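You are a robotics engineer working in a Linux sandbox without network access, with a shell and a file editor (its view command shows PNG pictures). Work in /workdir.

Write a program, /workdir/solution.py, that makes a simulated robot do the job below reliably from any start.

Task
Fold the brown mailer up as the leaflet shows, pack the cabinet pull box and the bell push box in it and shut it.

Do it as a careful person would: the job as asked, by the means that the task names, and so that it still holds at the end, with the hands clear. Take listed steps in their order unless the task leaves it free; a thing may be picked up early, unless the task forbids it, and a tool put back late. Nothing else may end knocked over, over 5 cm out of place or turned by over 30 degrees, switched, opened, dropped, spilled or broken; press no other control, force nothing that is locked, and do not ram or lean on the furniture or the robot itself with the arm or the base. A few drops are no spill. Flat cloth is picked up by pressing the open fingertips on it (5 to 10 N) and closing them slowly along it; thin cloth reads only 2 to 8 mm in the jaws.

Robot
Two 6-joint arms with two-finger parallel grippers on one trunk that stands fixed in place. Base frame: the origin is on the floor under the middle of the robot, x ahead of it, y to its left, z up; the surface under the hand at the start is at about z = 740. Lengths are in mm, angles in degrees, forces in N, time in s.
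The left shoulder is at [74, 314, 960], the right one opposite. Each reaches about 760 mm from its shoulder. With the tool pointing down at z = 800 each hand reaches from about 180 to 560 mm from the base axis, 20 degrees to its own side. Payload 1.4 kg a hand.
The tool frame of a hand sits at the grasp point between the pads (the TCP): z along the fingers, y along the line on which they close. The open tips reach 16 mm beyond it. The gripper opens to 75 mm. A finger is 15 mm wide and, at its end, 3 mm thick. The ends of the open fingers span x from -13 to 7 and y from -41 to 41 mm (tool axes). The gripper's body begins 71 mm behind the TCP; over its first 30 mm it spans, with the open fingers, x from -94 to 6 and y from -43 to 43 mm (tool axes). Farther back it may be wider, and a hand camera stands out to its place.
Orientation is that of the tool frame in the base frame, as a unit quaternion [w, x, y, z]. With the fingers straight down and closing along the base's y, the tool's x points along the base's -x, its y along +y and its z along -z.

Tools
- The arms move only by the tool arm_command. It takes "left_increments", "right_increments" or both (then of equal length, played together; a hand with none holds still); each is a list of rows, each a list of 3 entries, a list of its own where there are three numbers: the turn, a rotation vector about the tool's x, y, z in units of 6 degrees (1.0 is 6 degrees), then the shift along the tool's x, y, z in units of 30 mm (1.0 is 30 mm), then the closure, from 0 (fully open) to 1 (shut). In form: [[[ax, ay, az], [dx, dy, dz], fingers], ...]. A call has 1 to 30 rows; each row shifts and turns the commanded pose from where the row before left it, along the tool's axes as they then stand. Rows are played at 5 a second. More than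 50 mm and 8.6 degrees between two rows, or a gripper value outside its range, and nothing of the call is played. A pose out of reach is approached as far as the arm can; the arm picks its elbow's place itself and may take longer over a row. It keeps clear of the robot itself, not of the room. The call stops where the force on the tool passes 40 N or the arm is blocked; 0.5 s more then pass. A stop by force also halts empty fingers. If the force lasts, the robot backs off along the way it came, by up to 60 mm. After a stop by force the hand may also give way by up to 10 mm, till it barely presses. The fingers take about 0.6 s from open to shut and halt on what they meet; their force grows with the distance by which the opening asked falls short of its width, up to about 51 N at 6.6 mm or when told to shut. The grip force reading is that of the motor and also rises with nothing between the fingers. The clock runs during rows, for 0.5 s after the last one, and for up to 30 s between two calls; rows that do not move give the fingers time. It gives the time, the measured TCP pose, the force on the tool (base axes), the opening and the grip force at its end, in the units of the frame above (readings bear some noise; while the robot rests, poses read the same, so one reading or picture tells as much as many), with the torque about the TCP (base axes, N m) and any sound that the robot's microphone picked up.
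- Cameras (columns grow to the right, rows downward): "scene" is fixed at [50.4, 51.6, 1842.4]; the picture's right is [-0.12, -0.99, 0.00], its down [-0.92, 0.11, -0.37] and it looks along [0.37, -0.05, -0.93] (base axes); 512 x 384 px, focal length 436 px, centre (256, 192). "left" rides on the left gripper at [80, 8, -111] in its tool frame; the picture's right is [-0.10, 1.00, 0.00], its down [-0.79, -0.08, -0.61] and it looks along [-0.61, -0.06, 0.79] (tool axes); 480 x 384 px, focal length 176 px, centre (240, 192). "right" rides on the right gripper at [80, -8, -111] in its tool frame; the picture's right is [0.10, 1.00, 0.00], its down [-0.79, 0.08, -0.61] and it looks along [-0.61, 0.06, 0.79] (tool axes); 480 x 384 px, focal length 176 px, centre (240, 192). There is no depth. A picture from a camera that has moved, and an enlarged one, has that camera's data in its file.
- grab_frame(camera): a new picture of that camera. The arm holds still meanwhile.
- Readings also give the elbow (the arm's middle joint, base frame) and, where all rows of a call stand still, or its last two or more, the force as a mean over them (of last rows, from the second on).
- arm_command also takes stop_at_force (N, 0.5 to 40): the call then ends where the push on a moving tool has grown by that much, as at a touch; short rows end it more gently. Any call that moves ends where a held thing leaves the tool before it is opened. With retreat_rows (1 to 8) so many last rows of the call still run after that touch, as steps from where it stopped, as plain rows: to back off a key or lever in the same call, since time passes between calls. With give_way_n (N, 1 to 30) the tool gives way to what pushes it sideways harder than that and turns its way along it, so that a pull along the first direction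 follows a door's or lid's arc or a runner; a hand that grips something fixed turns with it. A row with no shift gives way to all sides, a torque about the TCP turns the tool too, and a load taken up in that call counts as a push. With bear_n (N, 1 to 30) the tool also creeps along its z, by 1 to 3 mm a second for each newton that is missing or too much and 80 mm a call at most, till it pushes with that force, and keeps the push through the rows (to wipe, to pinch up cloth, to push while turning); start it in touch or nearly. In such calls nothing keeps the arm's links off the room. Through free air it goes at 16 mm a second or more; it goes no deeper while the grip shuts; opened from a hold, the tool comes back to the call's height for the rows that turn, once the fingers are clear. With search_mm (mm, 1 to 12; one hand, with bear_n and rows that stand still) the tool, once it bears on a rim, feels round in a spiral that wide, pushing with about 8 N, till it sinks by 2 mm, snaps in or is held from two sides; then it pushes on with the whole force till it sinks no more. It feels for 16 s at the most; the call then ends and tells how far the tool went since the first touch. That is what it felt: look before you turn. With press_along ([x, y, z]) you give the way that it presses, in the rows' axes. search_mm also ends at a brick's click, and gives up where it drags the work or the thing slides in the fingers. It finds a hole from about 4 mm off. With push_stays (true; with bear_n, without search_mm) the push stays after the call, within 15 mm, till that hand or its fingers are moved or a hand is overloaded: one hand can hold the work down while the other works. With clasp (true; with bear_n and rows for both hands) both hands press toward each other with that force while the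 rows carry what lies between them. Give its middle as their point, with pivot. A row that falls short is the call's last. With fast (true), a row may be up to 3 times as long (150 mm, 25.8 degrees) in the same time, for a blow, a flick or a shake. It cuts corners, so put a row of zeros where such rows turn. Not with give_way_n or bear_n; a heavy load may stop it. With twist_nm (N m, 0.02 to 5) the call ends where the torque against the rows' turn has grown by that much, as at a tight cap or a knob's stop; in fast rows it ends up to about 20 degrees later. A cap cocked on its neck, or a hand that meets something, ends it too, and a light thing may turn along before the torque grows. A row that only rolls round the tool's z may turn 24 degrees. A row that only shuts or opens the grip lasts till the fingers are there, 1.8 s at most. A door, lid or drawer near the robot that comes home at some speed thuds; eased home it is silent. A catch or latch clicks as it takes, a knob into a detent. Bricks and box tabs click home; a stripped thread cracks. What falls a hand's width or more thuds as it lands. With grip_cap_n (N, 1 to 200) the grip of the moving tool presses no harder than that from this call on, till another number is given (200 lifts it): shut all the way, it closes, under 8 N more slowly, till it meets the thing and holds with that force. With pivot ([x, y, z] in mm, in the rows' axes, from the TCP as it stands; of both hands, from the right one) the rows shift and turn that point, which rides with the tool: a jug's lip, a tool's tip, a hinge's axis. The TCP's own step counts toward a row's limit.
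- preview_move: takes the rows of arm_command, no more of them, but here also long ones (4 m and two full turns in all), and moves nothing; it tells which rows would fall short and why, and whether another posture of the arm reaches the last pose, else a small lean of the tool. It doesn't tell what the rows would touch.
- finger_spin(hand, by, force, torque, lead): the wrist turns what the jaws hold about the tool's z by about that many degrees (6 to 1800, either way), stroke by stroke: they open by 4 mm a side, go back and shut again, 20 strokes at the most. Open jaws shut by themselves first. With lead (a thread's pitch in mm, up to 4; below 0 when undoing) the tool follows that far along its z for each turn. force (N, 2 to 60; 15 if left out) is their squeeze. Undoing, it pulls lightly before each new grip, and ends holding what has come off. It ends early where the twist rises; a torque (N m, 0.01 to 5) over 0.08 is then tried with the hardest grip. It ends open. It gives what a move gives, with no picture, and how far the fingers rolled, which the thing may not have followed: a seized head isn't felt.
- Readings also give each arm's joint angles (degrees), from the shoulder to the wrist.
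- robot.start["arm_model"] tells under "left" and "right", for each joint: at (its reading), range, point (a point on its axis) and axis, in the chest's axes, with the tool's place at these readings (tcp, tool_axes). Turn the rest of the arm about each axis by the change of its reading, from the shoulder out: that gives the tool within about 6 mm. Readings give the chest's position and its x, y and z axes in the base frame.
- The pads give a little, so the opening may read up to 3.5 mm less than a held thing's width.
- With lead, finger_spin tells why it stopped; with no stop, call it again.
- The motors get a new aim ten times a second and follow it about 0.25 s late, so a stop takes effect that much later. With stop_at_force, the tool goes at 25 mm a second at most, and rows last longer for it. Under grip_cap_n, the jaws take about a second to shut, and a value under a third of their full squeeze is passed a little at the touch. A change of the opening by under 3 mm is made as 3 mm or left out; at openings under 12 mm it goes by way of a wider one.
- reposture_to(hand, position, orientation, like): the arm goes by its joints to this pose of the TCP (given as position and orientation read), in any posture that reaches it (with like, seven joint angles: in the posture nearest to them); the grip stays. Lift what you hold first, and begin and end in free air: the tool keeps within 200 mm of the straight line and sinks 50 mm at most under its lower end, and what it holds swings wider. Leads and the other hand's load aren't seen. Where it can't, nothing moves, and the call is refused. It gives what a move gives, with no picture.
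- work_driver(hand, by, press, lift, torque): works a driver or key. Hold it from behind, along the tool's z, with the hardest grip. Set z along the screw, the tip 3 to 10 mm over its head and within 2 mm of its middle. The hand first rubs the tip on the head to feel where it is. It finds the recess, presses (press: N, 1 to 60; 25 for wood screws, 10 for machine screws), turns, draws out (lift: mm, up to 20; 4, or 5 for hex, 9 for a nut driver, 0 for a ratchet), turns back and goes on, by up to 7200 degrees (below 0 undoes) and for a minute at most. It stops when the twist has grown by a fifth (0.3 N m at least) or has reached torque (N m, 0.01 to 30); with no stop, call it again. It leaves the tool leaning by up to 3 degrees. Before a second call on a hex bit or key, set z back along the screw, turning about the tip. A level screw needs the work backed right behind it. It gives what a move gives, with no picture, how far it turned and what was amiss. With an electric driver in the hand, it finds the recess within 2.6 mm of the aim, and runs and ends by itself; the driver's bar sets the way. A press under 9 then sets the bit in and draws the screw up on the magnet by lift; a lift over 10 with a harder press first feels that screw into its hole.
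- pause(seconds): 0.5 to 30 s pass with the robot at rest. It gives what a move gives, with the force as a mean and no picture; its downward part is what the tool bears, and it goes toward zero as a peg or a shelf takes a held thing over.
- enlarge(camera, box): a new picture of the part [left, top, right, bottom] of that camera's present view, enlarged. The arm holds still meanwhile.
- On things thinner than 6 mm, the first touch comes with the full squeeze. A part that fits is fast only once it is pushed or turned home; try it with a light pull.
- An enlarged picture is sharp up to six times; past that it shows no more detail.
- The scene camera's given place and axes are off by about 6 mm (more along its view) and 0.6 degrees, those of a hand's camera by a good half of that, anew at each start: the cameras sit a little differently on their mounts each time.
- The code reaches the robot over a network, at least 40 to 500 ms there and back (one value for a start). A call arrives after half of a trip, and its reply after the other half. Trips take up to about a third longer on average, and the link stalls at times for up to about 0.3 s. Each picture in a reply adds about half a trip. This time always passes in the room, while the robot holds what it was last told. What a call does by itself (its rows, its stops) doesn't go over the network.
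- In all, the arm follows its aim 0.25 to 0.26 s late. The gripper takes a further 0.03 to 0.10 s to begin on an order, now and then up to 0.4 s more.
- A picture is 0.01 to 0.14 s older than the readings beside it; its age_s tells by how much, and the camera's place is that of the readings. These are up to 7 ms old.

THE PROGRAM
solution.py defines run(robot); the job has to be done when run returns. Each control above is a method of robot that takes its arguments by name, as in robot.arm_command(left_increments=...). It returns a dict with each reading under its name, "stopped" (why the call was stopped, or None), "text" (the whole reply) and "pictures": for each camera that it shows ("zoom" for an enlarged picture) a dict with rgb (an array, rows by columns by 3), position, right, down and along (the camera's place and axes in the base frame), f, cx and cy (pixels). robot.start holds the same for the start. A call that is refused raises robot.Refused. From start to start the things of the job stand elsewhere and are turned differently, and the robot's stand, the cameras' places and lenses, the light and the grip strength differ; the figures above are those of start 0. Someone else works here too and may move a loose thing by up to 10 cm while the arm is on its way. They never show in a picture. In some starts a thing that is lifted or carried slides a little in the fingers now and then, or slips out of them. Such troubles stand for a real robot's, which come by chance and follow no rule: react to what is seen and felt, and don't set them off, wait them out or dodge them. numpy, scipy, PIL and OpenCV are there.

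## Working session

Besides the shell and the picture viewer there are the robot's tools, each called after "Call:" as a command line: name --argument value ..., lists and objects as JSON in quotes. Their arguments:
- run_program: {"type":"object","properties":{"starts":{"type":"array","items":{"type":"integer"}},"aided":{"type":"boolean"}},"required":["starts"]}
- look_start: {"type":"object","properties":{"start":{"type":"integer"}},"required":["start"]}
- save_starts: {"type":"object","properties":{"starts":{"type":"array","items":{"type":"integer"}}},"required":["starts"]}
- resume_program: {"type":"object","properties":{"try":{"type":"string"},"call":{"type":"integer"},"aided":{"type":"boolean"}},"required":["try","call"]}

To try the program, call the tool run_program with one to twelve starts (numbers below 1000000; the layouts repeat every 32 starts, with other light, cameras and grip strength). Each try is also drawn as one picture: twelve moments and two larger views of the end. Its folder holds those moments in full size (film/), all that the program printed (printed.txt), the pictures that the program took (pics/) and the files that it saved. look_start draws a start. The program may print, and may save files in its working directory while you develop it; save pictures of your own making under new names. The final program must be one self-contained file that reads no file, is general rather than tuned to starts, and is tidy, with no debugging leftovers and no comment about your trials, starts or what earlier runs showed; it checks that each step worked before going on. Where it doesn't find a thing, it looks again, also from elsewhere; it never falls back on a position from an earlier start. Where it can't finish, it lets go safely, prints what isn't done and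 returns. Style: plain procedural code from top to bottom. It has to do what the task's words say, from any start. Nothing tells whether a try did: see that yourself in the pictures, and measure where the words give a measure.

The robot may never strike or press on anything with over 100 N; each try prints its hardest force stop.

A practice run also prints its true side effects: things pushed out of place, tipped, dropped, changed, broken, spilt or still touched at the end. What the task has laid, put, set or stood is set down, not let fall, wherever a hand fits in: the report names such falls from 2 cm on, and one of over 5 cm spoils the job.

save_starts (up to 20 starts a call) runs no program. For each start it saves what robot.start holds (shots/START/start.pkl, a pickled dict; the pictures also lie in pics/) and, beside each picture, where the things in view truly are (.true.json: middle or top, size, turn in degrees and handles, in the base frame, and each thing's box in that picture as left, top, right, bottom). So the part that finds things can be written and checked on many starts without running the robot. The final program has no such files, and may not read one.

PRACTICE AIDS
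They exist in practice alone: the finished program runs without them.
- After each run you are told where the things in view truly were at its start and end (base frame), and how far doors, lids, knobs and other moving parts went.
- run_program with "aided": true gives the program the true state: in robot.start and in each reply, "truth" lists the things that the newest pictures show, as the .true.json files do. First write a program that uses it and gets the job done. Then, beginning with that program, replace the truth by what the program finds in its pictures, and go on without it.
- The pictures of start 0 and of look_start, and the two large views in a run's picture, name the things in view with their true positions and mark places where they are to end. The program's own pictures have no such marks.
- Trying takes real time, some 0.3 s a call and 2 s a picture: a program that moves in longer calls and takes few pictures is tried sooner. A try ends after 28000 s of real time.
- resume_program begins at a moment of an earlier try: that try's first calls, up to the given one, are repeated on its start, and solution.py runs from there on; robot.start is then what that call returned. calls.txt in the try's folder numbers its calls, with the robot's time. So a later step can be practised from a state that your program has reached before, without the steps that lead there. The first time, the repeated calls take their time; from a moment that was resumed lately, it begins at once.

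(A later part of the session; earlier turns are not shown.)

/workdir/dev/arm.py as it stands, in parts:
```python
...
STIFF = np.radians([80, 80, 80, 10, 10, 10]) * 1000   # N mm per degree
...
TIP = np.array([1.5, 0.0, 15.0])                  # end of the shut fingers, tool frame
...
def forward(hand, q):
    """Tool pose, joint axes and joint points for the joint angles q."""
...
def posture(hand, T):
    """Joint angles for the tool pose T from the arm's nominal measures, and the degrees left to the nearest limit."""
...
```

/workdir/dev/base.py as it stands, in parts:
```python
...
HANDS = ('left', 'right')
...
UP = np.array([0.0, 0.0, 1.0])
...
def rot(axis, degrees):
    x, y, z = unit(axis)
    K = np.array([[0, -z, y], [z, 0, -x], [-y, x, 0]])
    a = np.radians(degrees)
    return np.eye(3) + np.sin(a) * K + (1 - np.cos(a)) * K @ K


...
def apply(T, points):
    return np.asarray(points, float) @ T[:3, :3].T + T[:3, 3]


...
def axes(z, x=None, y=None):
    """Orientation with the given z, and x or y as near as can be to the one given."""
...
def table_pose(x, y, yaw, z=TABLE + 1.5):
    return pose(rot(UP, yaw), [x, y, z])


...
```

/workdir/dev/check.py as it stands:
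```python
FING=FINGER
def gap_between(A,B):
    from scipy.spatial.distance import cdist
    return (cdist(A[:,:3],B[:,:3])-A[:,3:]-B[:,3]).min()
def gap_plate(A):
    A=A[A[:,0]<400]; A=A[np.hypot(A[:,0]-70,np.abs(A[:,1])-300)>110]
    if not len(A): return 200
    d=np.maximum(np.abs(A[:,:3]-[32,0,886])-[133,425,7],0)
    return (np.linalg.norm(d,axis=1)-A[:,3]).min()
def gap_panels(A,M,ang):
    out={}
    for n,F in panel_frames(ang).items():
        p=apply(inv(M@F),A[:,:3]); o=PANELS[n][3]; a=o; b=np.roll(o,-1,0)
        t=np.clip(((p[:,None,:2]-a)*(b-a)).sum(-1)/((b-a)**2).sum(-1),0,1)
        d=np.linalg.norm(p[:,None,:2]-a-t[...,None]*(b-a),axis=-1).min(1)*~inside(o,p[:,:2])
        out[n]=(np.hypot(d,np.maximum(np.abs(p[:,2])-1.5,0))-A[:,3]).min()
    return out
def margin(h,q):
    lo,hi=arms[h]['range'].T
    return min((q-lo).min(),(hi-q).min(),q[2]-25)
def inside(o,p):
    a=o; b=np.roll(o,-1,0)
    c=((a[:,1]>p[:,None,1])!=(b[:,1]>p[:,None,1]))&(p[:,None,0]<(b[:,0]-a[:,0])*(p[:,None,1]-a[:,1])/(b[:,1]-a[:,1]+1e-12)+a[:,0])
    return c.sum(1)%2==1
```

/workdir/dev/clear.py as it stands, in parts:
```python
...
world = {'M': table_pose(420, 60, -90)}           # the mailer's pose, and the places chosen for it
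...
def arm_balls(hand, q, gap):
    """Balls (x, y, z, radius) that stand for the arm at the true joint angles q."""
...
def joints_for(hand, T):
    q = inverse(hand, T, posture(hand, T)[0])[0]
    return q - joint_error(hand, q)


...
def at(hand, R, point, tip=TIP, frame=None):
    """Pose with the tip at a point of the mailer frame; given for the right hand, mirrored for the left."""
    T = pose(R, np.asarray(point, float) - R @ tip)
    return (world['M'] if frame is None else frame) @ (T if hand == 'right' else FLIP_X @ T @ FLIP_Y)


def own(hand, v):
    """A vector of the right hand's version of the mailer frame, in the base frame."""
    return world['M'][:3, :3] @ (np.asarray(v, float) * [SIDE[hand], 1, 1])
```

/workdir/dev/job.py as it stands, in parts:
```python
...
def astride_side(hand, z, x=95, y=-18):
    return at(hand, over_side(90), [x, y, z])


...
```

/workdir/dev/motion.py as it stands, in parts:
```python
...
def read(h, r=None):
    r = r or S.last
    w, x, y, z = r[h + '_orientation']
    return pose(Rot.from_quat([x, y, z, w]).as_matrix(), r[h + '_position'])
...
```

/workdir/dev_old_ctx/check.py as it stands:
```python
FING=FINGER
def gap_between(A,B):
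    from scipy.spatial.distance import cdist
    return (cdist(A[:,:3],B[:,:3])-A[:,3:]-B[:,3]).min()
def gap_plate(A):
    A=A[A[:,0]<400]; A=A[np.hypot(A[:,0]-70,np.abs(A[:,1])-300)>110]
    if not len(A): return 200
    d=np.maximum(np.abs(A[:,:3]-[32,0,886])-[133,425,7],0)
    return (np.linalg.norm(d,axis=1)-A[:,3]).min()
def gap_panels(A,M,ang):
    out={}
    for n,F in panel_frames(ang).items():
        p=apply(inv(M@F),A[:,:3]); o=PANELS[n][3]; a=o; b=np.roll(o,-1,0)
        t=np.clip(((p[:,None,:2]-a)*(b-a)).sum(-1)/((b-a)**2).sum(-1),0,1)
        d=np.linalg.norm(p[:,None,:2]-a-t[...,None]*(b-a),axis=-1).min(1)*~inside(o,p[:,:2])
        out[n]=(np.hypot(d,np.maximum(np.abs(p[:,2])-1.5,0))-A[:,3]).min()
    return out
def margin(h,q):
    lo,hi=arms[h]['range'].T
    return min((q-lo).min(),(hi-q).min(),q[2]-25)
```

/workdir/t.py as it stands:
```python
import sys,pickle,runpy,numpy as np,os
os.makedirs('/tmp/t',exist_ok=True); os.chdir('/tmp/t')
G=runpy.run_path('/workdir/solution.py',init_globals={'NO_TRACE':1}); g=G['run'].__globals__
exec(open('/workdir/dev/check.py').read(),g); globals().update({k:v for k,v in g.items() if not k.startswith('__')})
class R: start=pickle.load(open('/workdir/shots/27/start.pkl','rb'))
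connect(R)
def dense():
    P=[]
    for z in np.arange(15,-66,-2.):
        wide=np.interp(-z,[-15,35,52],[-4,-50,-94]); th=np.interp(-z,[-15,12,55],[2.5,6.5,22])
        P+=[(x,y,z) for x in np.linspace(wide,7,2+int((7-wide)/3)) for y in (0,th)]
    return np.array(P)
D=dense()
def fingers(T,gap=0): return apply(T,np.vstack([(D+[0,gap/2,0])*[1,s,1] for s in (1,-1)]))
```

```bash
cd /workdir; cat > t2.py <<'E'
exec(open('/workdir/t.py').read())
A={'front':90,'back':90,**{f'{h} {p}':90 for h in HANDS for p in ('outer','top','inner','front ear','back ear')}}
def cmd(hand,T,push):
    q=joints_for(hand,T); P,ax,pt=forward(hand,q); return q+np.cross(ax,apply(P,TIP)-pt)@push/STIFF
for M in ((430,10,-90),(445,0,-85),(420,20,-95)):
  world['M']=table_pose(*M)
  for x in (5,15):
    for lean in (20,30,36):
      r=[]
      for y in (-30,-3):
        R = rot([1, 0, 0], 15) @ rot([0, 1, 0], lean) @ axes([0, 0, -1], x=[1, 0, 0])
        T=at('right',R,[x,y,21]); L=astride_side('left',52)
        Bl=arm_balls('left',joints_for('left',L),10); Br=arm_balls('right',joints_for('right',T),0)
        Cl=arm_balls('left',cmd('left',L,-10*UP),10); Cr=arm_balls('right',cmd('right',T,own('right',[0,2,-4])),0)
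        gp=gap_panels(Br,world['M'],A)
        r.append((round(gap_between(Bl,Br)),round(gap_between(Cl,Cr)),round(posture('right',T)[1]),min((round(v),k) for k,v in gp.items())))
      print(M,x,lean,r)
E
python3 t2.py; grep -A40 -m1 "roll the right side in" runs/058_start72/trace.txt | cut -c1-170
```

```text
(430, 10, -90) 5 20 [(-6, -7, 70, (5, 'front')), (-13, -17, 65, (17, 'floor'))]
(430, 10, -90) 5 30 [(15, 25, 61, (0, 'front')), (18, 20, 66, (17, 'floor'))]
(430, 10, -90) 5 36 [(27, 44, 57, (0, 'front')), (29, 42, 64, (15, 'front'))]
(430, 10, -90) 15 20 [(3, 1, 68, (5, 'front')), (-5, -6, 67, (17, 'floor'))]
(430, 10, -90) 15 30 [(25, 34, 60, (0, 'front')), (27, 30, 65, (17, 'floor'))]
(430, 10, -90) 15 36 [(37, 54, 56, (0, 'front')), (38, 52, 62, (15, 'front'))]
(445, 0, -85) 5 20 [(-6, -12, 63, (5, 'front')), (-15, -17, 61, (17, 'floor'))]
(445, 0, -85) 5 30 [(15, 22, 61, (0, 'front')), (18, 20, 59, (17, 'floor'))]
(445, 0, -85) 5 36 [(27, 43, 60, (0, 'front')), (29, 42, 58, (15, 'front'))]
(445, 0, -85) 15 20 [(1, -2, 62, (5, 'front')), (-6, -6, 60, (17, 'floor'))]
(445, 0, -85) 15 30 [(25, 32, 60, (0, 'front')), (27, 31, 58, (17, 'floor'))]
(445, 0, -85) 15 36 [(37, 53, 58, (0, 'front')), (38, 53, 57, (15, 'front'))]
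(420, 20, -95) 5 20 [(-5, -5, 71, (5, 'front')), (-10, -14, 65, (17, 'floor'))]
(420, 20, -95) 5 30 [(15, 29, 61, (0, 'front')), (18, 22, 67, (17, 'floor'))]
(420, 20, -95) 5 36 [(27, 43, 56, (0, 'front')), (29, 43, 62, (15, 'front'))]
(420, 20, -95) 15 20 [(5, 5, 69, (5, 'front')), (-1, -4, 69, (17, 'floor'))]
(420, 20, -95) 15 30 [(25, 38, 59, (0, 'front')), (27, 32, 65, (17, 'floor'))]
(420, 20, -95) 15 36 [(37, 53, 54, (0, 'front')), (38, 52, 60, (15, 'front'))]
[roll the right side in @488 t=906 cpu=37]
    . pinch r tip=55,-64,42 err=-0,-0,1 F=0,-1,3 g=3 428,-6,742,-91,0 back=59 front=87.6 LBE=96 LFE=99 LO=32 RBE=96 RFE=98 RO=31
    . lean r tip=59,-62,42 err=4,1,-0 F=-1,-2,14 g=3 439,41,742,-108,0 back=60 front=86.9 LBE=96 LFE=99 LO=31 RBE=96 RFE=98 RO=30
look #89 0.76 435,51,-107 back=60 front=87.0 LBE=98 LFE=98 LI=3 LO=31 LW=-3 RBE=96 RFE=98 RO=30
    . pinch l tip=-91,45,47 err=-1,1,2 F=-4,2,1 g=2 439,41,742,-108,0 back=60 front=86.7 LBE=98 LFE=99 LO=31 RBE=95 RFE=98
    . upright l tip=-96,18,27 err=-1,-5,-2 F=-4,2,18 g=2 439,41,742,-108,0 back=91.1 front=86.7 LFE=99 LO=31 RBE=95 RFE=98
    . roll [36.  2.  2.] r tip=192,-20,78 err=-2,2,6 F=1,-2,-4 g=31 439,41,742,-108,0 back=91.2 front=86.7 LFE=99 LO=31 RFE=98 RO=42
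    . roll [62.  4.  3.] r tip=148,-20,112 err=-3,2,6 F=-1,-2,-4 g=49 439,41,742,-109,0 back=91.3 LFE=99 LO=31 RFE=98 RI=3 RO=65 RT=4
    . roll [80.  5.  4.] r tip=111,-21,119 err=-3,1,6 F=-2,-3,2 g=64 438,42,742,-109,0 LFE=99 LO=31 RBE=95 RFE=98 RI=5 RO=81 RT=6
    . roll [90. 14.  9.] r tip=84,-27,104 err=-0,-5,-6 F=-2,-4,3 g=73 434,48,741,-113,0 LBE=96 LFE=99 LO=31 RBE=95 RFE=98 RI=9 RT=9 RW=-4
    . roll [90. 42.  8.] r tip=68,-26,93 err=2,-4,-6 F=-3,-6,7 g=73 434,48,741,-113,0 LBE=96 LFE=99 LO=31 RBE=95 RFE=98 RI=15 RT=31 RW=-4
    . roll [90. 72.  8.] r tip=58,-25,75 err=3,-3,-3 F=-5,-6,6 g=73 434,48,741,-113,0 back=91.5 LBE=96 LFE=99 LO=31 RBE=95 RFE=98 RI=32 RT=50
    . roll [89. 97. 14.] r tip=54,-22,56 err=0,0,1 F=-1,-1,2 g=57 434,48,741,-113,0 back=91.4 LBE=96 LFE=99 LO=31 RBE=95 RFE=98 RI=57 RT=58
    . roll [88. 98. 38.] r tip=64,-22,37 err=4,-0,-1 F=-5,-3,3 g=45 434,48,741,-113,0 back=91.3 LBE=96 LFE=99 LO=31 RBE=96 RFE=96 RI=86 RT=63
  >> stopped in row 5 (right hand): the held thing left the tool; the commanded pose is now the measured one
  >> stopped in row 5 (left hand): the arm was blocked; the commanded pose is now the measured one
   HITCH stopped in row 5 (left hand): the arm was blocked; the commanded pose is now the measured one
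look #92 0.69 429,59,-110 back=75 front=87.0 LBE=93 LFE=102 LO=30 LW=-3 RBE=87 RFE=173 RI=56 RO=49 RT=37  ## TRUE 432,48,741,-112,0 d=1 RFE:89
[roll the right side in @543 t=992 cpu=47]
    . pinch l tip=-93,33,39 err=-0,0,0 F=-4,3,1 g=2 433,48,742,-111,0 back=74 front=86.8 LFE=99 LO=30
    . upright l tip=-96,17,24 err=-1,-6,-5 F=-3,0,15 g=2 433,48,742,-111,0 back=91.0 front=86.8 LFE=99 LO=30
    . roll [54. 35. 45.] r tip=106,-17,110 err=-8,5,21 F=-2,-2,-4 g=42 433,48,742,-111,0 LFE=99 LO=30 RI=56 RO=72 RT=33
    . roll [70 35 45] r tip=75,-16,118 err=-14,6,27 F=-0,-2,-2 g=48 433,48,742,-112,0 LFE=99 LO=30 RI=67 RO=66 RT=39
    . roll [88 35 45] r tip=43,-17,106 err=-19,5,23 F=-2,-3,-1 g=48 433,48,742,-112,0 LFE=99 LO=30 RI=73 RO=63 RT=41
    . roll [89. 97. 50.] r tip=36,-13,87 err=-32,9,53 F=-10,-6,22 g=41 433,48,741,-112,0 front=92.1 LFE=99 LO=30 RFE=142 RI=77 RO=71 RT=40
    . roll [88. 98. 50.] r tip=30,-13,81 err=-37,9,50 F=-6,-4,18 g=38 433,48,741,-112,0 front=92.1 LFE=99 LO=30 RFE=143 RI=76 RO=71 RT=40
    . roll [87. 97. 56.] r tip=30,-12,74 err=-39,10,46 F=-5,-2,17 g=34 433,48,741,-112,0 front=92.1 LFE=99 LO=30 RFE=142 RI=76 RO=72 RT=40
    . roll [87. 95. 68.] r tip=36,-12,69 err=-41,10,42 F=-4,-3,13 g=26 433,48,741,-112,0 front=92.0 LFE=99 LO=30 RFE=142 RI=76 RO=72 RT=40
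    . squeeze r tip=59,-10,64 err=-36,8,51 F=-4,1,16 g=0 433,48,741,-112,0 front=92.0 LFE=99 LO=30 RFE=141 RI=76 RO=72 RT=40
   HITCH the right side won't close
look #95 0.68 396,25,-111 back=75 front=91.7 LBE=92 LFE=99 LO=30 LW=-4 RBE=80 RFE=99 RI=64 RO=50 RT=26
[roll the right side in @574 t=1053 cpu=57]
    . pinch l tip=-56,-60,43 err=-1,0,1 F=3,-2,0 g=3 403,14,742,-112,0 back=73 front=91.9 LFE=99 LO=30 RBE=83 RFE=98 RI=56
    . lean l tip=-56,-64,41 err=-1,-0,-1 F=4,-2,10 g=3 438,42,742,-109,0 back=72 front=86.5 LFE=99 LO=30 RFE=98 RI=56 RO=51
look #98 0.68 434,54,-107 back=73 front=87.0 LBE=92 LFE=98 LO=30 LW=-3 RBE=84 RFE=99 RI=68 RO=48 RT=27
    . pinch l tip=-93,34,40 err=1,-0,0 F=2,0,4 g=2 440,41,742,-108,0 back=72 front=86.4 LFE=98 LO=30 RBE=83 RFE=98
    . upright l tip=-93,18,25 err=2,-5,-5 F=-0,-0,16 g=2 440,41,741,-108,0 back=90.3 front=86.5 LFE=99 LO=30 RFE=98
    . roll [53. 35. 45.] r tip=108,-20,106 err=-9,2,17 F=-1,-2,-5 g=45 440,41,741,-108,0 LFE=99 LO=30 RFE=98 RI=56 RO=71 RT=33
    . roll [70 35 45] r tip=76,-18,116 err=-13,4,26 F=-2,-2,-2 g=48 440,41,741,-108,0 LFE=99 LO=30 RFE=98 RI=56 RT=33
    . roll [88 35 45] r tip=53,-16,104 err=-9,6,21 F=-6,-8,7 g=48 441,44,741,-107,0 LFE=100 LO=30 RBE=108 RFE=103 RI=56 RT=58
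    . roll [89. 97. 50.] r tip=46,22,92 err=-21,44,57 F=-5,-8,23 g=41 448,52,741,-106,0 LFE=100 LO=30 RBE=111 RFE=105 RI=18 RT=86
```

```bash
cd /workdir && wc -l dev/*.py && cat b.sh d.sh
```

```text
    15 dev/aid.py
   229 dev/arm.py
    85 dev/base.py
    20 dev/cal2.py
    41 dev/calstudy.py
    24 dev/check.py
   158 dev/clear.py
   114 dev/dbg.py
    18 dev/e1.py
    62 dev/e10.py
    18 dev/e11.py
    27 dev/e12.py
    22 dev/e13.py
    15 dev/e14.py
    23 dev/e15.py
    20 dev/e16.py
    28 dev/e17.py
    30 dev/e18.py
    12 dev/e19.py
    23 dev/e2.py
     5 dev/e20.py
    13 dev/e21.py
    17 dev/e22.py
    13 dev/e23.py
    11 dev/e24.py
     9 dev/e25.py
    19 dev/e3.py
    30 dev/e4.py
    11 dev/e5.py
    36 dev/e6.py
    30 dev/e7.py
    42 dev/e8.py
    38 dev/e9.py
    48 dev/flatfit.py
    27 dev/fric.py
   930 dev/job.py
   873 dev/job_054.py
   855 dev/job_056.py
   906 dev/job_057.py
   482 dev/job_old.py
    30 dev/lib.py
   107 dev/model.py
    67 dev/motion.py
   395 dev/sight.py
   366 dev/sight_056.py
   369 dev/sight_057.py
  6713 total
#!/bin/bash
# b.sh "stop prefixes, comma separated" [run:call ...]
cd /workdir/dev; cat base.py model.py arm.py clear.py sight.py job.py dbg.py e25.py > ../solution.py
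python3 - "$@" >> ../solution.py <<'P'
import sys,base64,glob
a=sys.argv[1:]
if a and a[0]: print('STOP =',tuple(a[0].split(',')))
if a[1:]: print('RESUME =',[base64.b64encode(open(sorted(glob.glob('/workdir/runs/'+x.split(':')[0]+'*'))[-1]+'/mark_'+x.split(':')[1]+'.pkl','rb').read()).decode() for x in a[1:]])
P
python3 -m py_compile ../solution.py
#!/bin/bash
f(){ python3 dry.py $1 -v 2>&1 | grep -v "'ease'\|^\[ [a-fl-z]\|shut_lid'\] {'[lr]:\(lid\|flap\)\|clamp_wing.*wing': -\?[012]}\|^DONE\|right front ear': 0}" > /tmp/d$1.txt; }
export -f f; echo $@ | tr ' ' '\n' | xargs -P2 -I{} bash -c 'f {}'
for s in $@; do echo "== $s"; cat /tmp/d$s.txt; done
```

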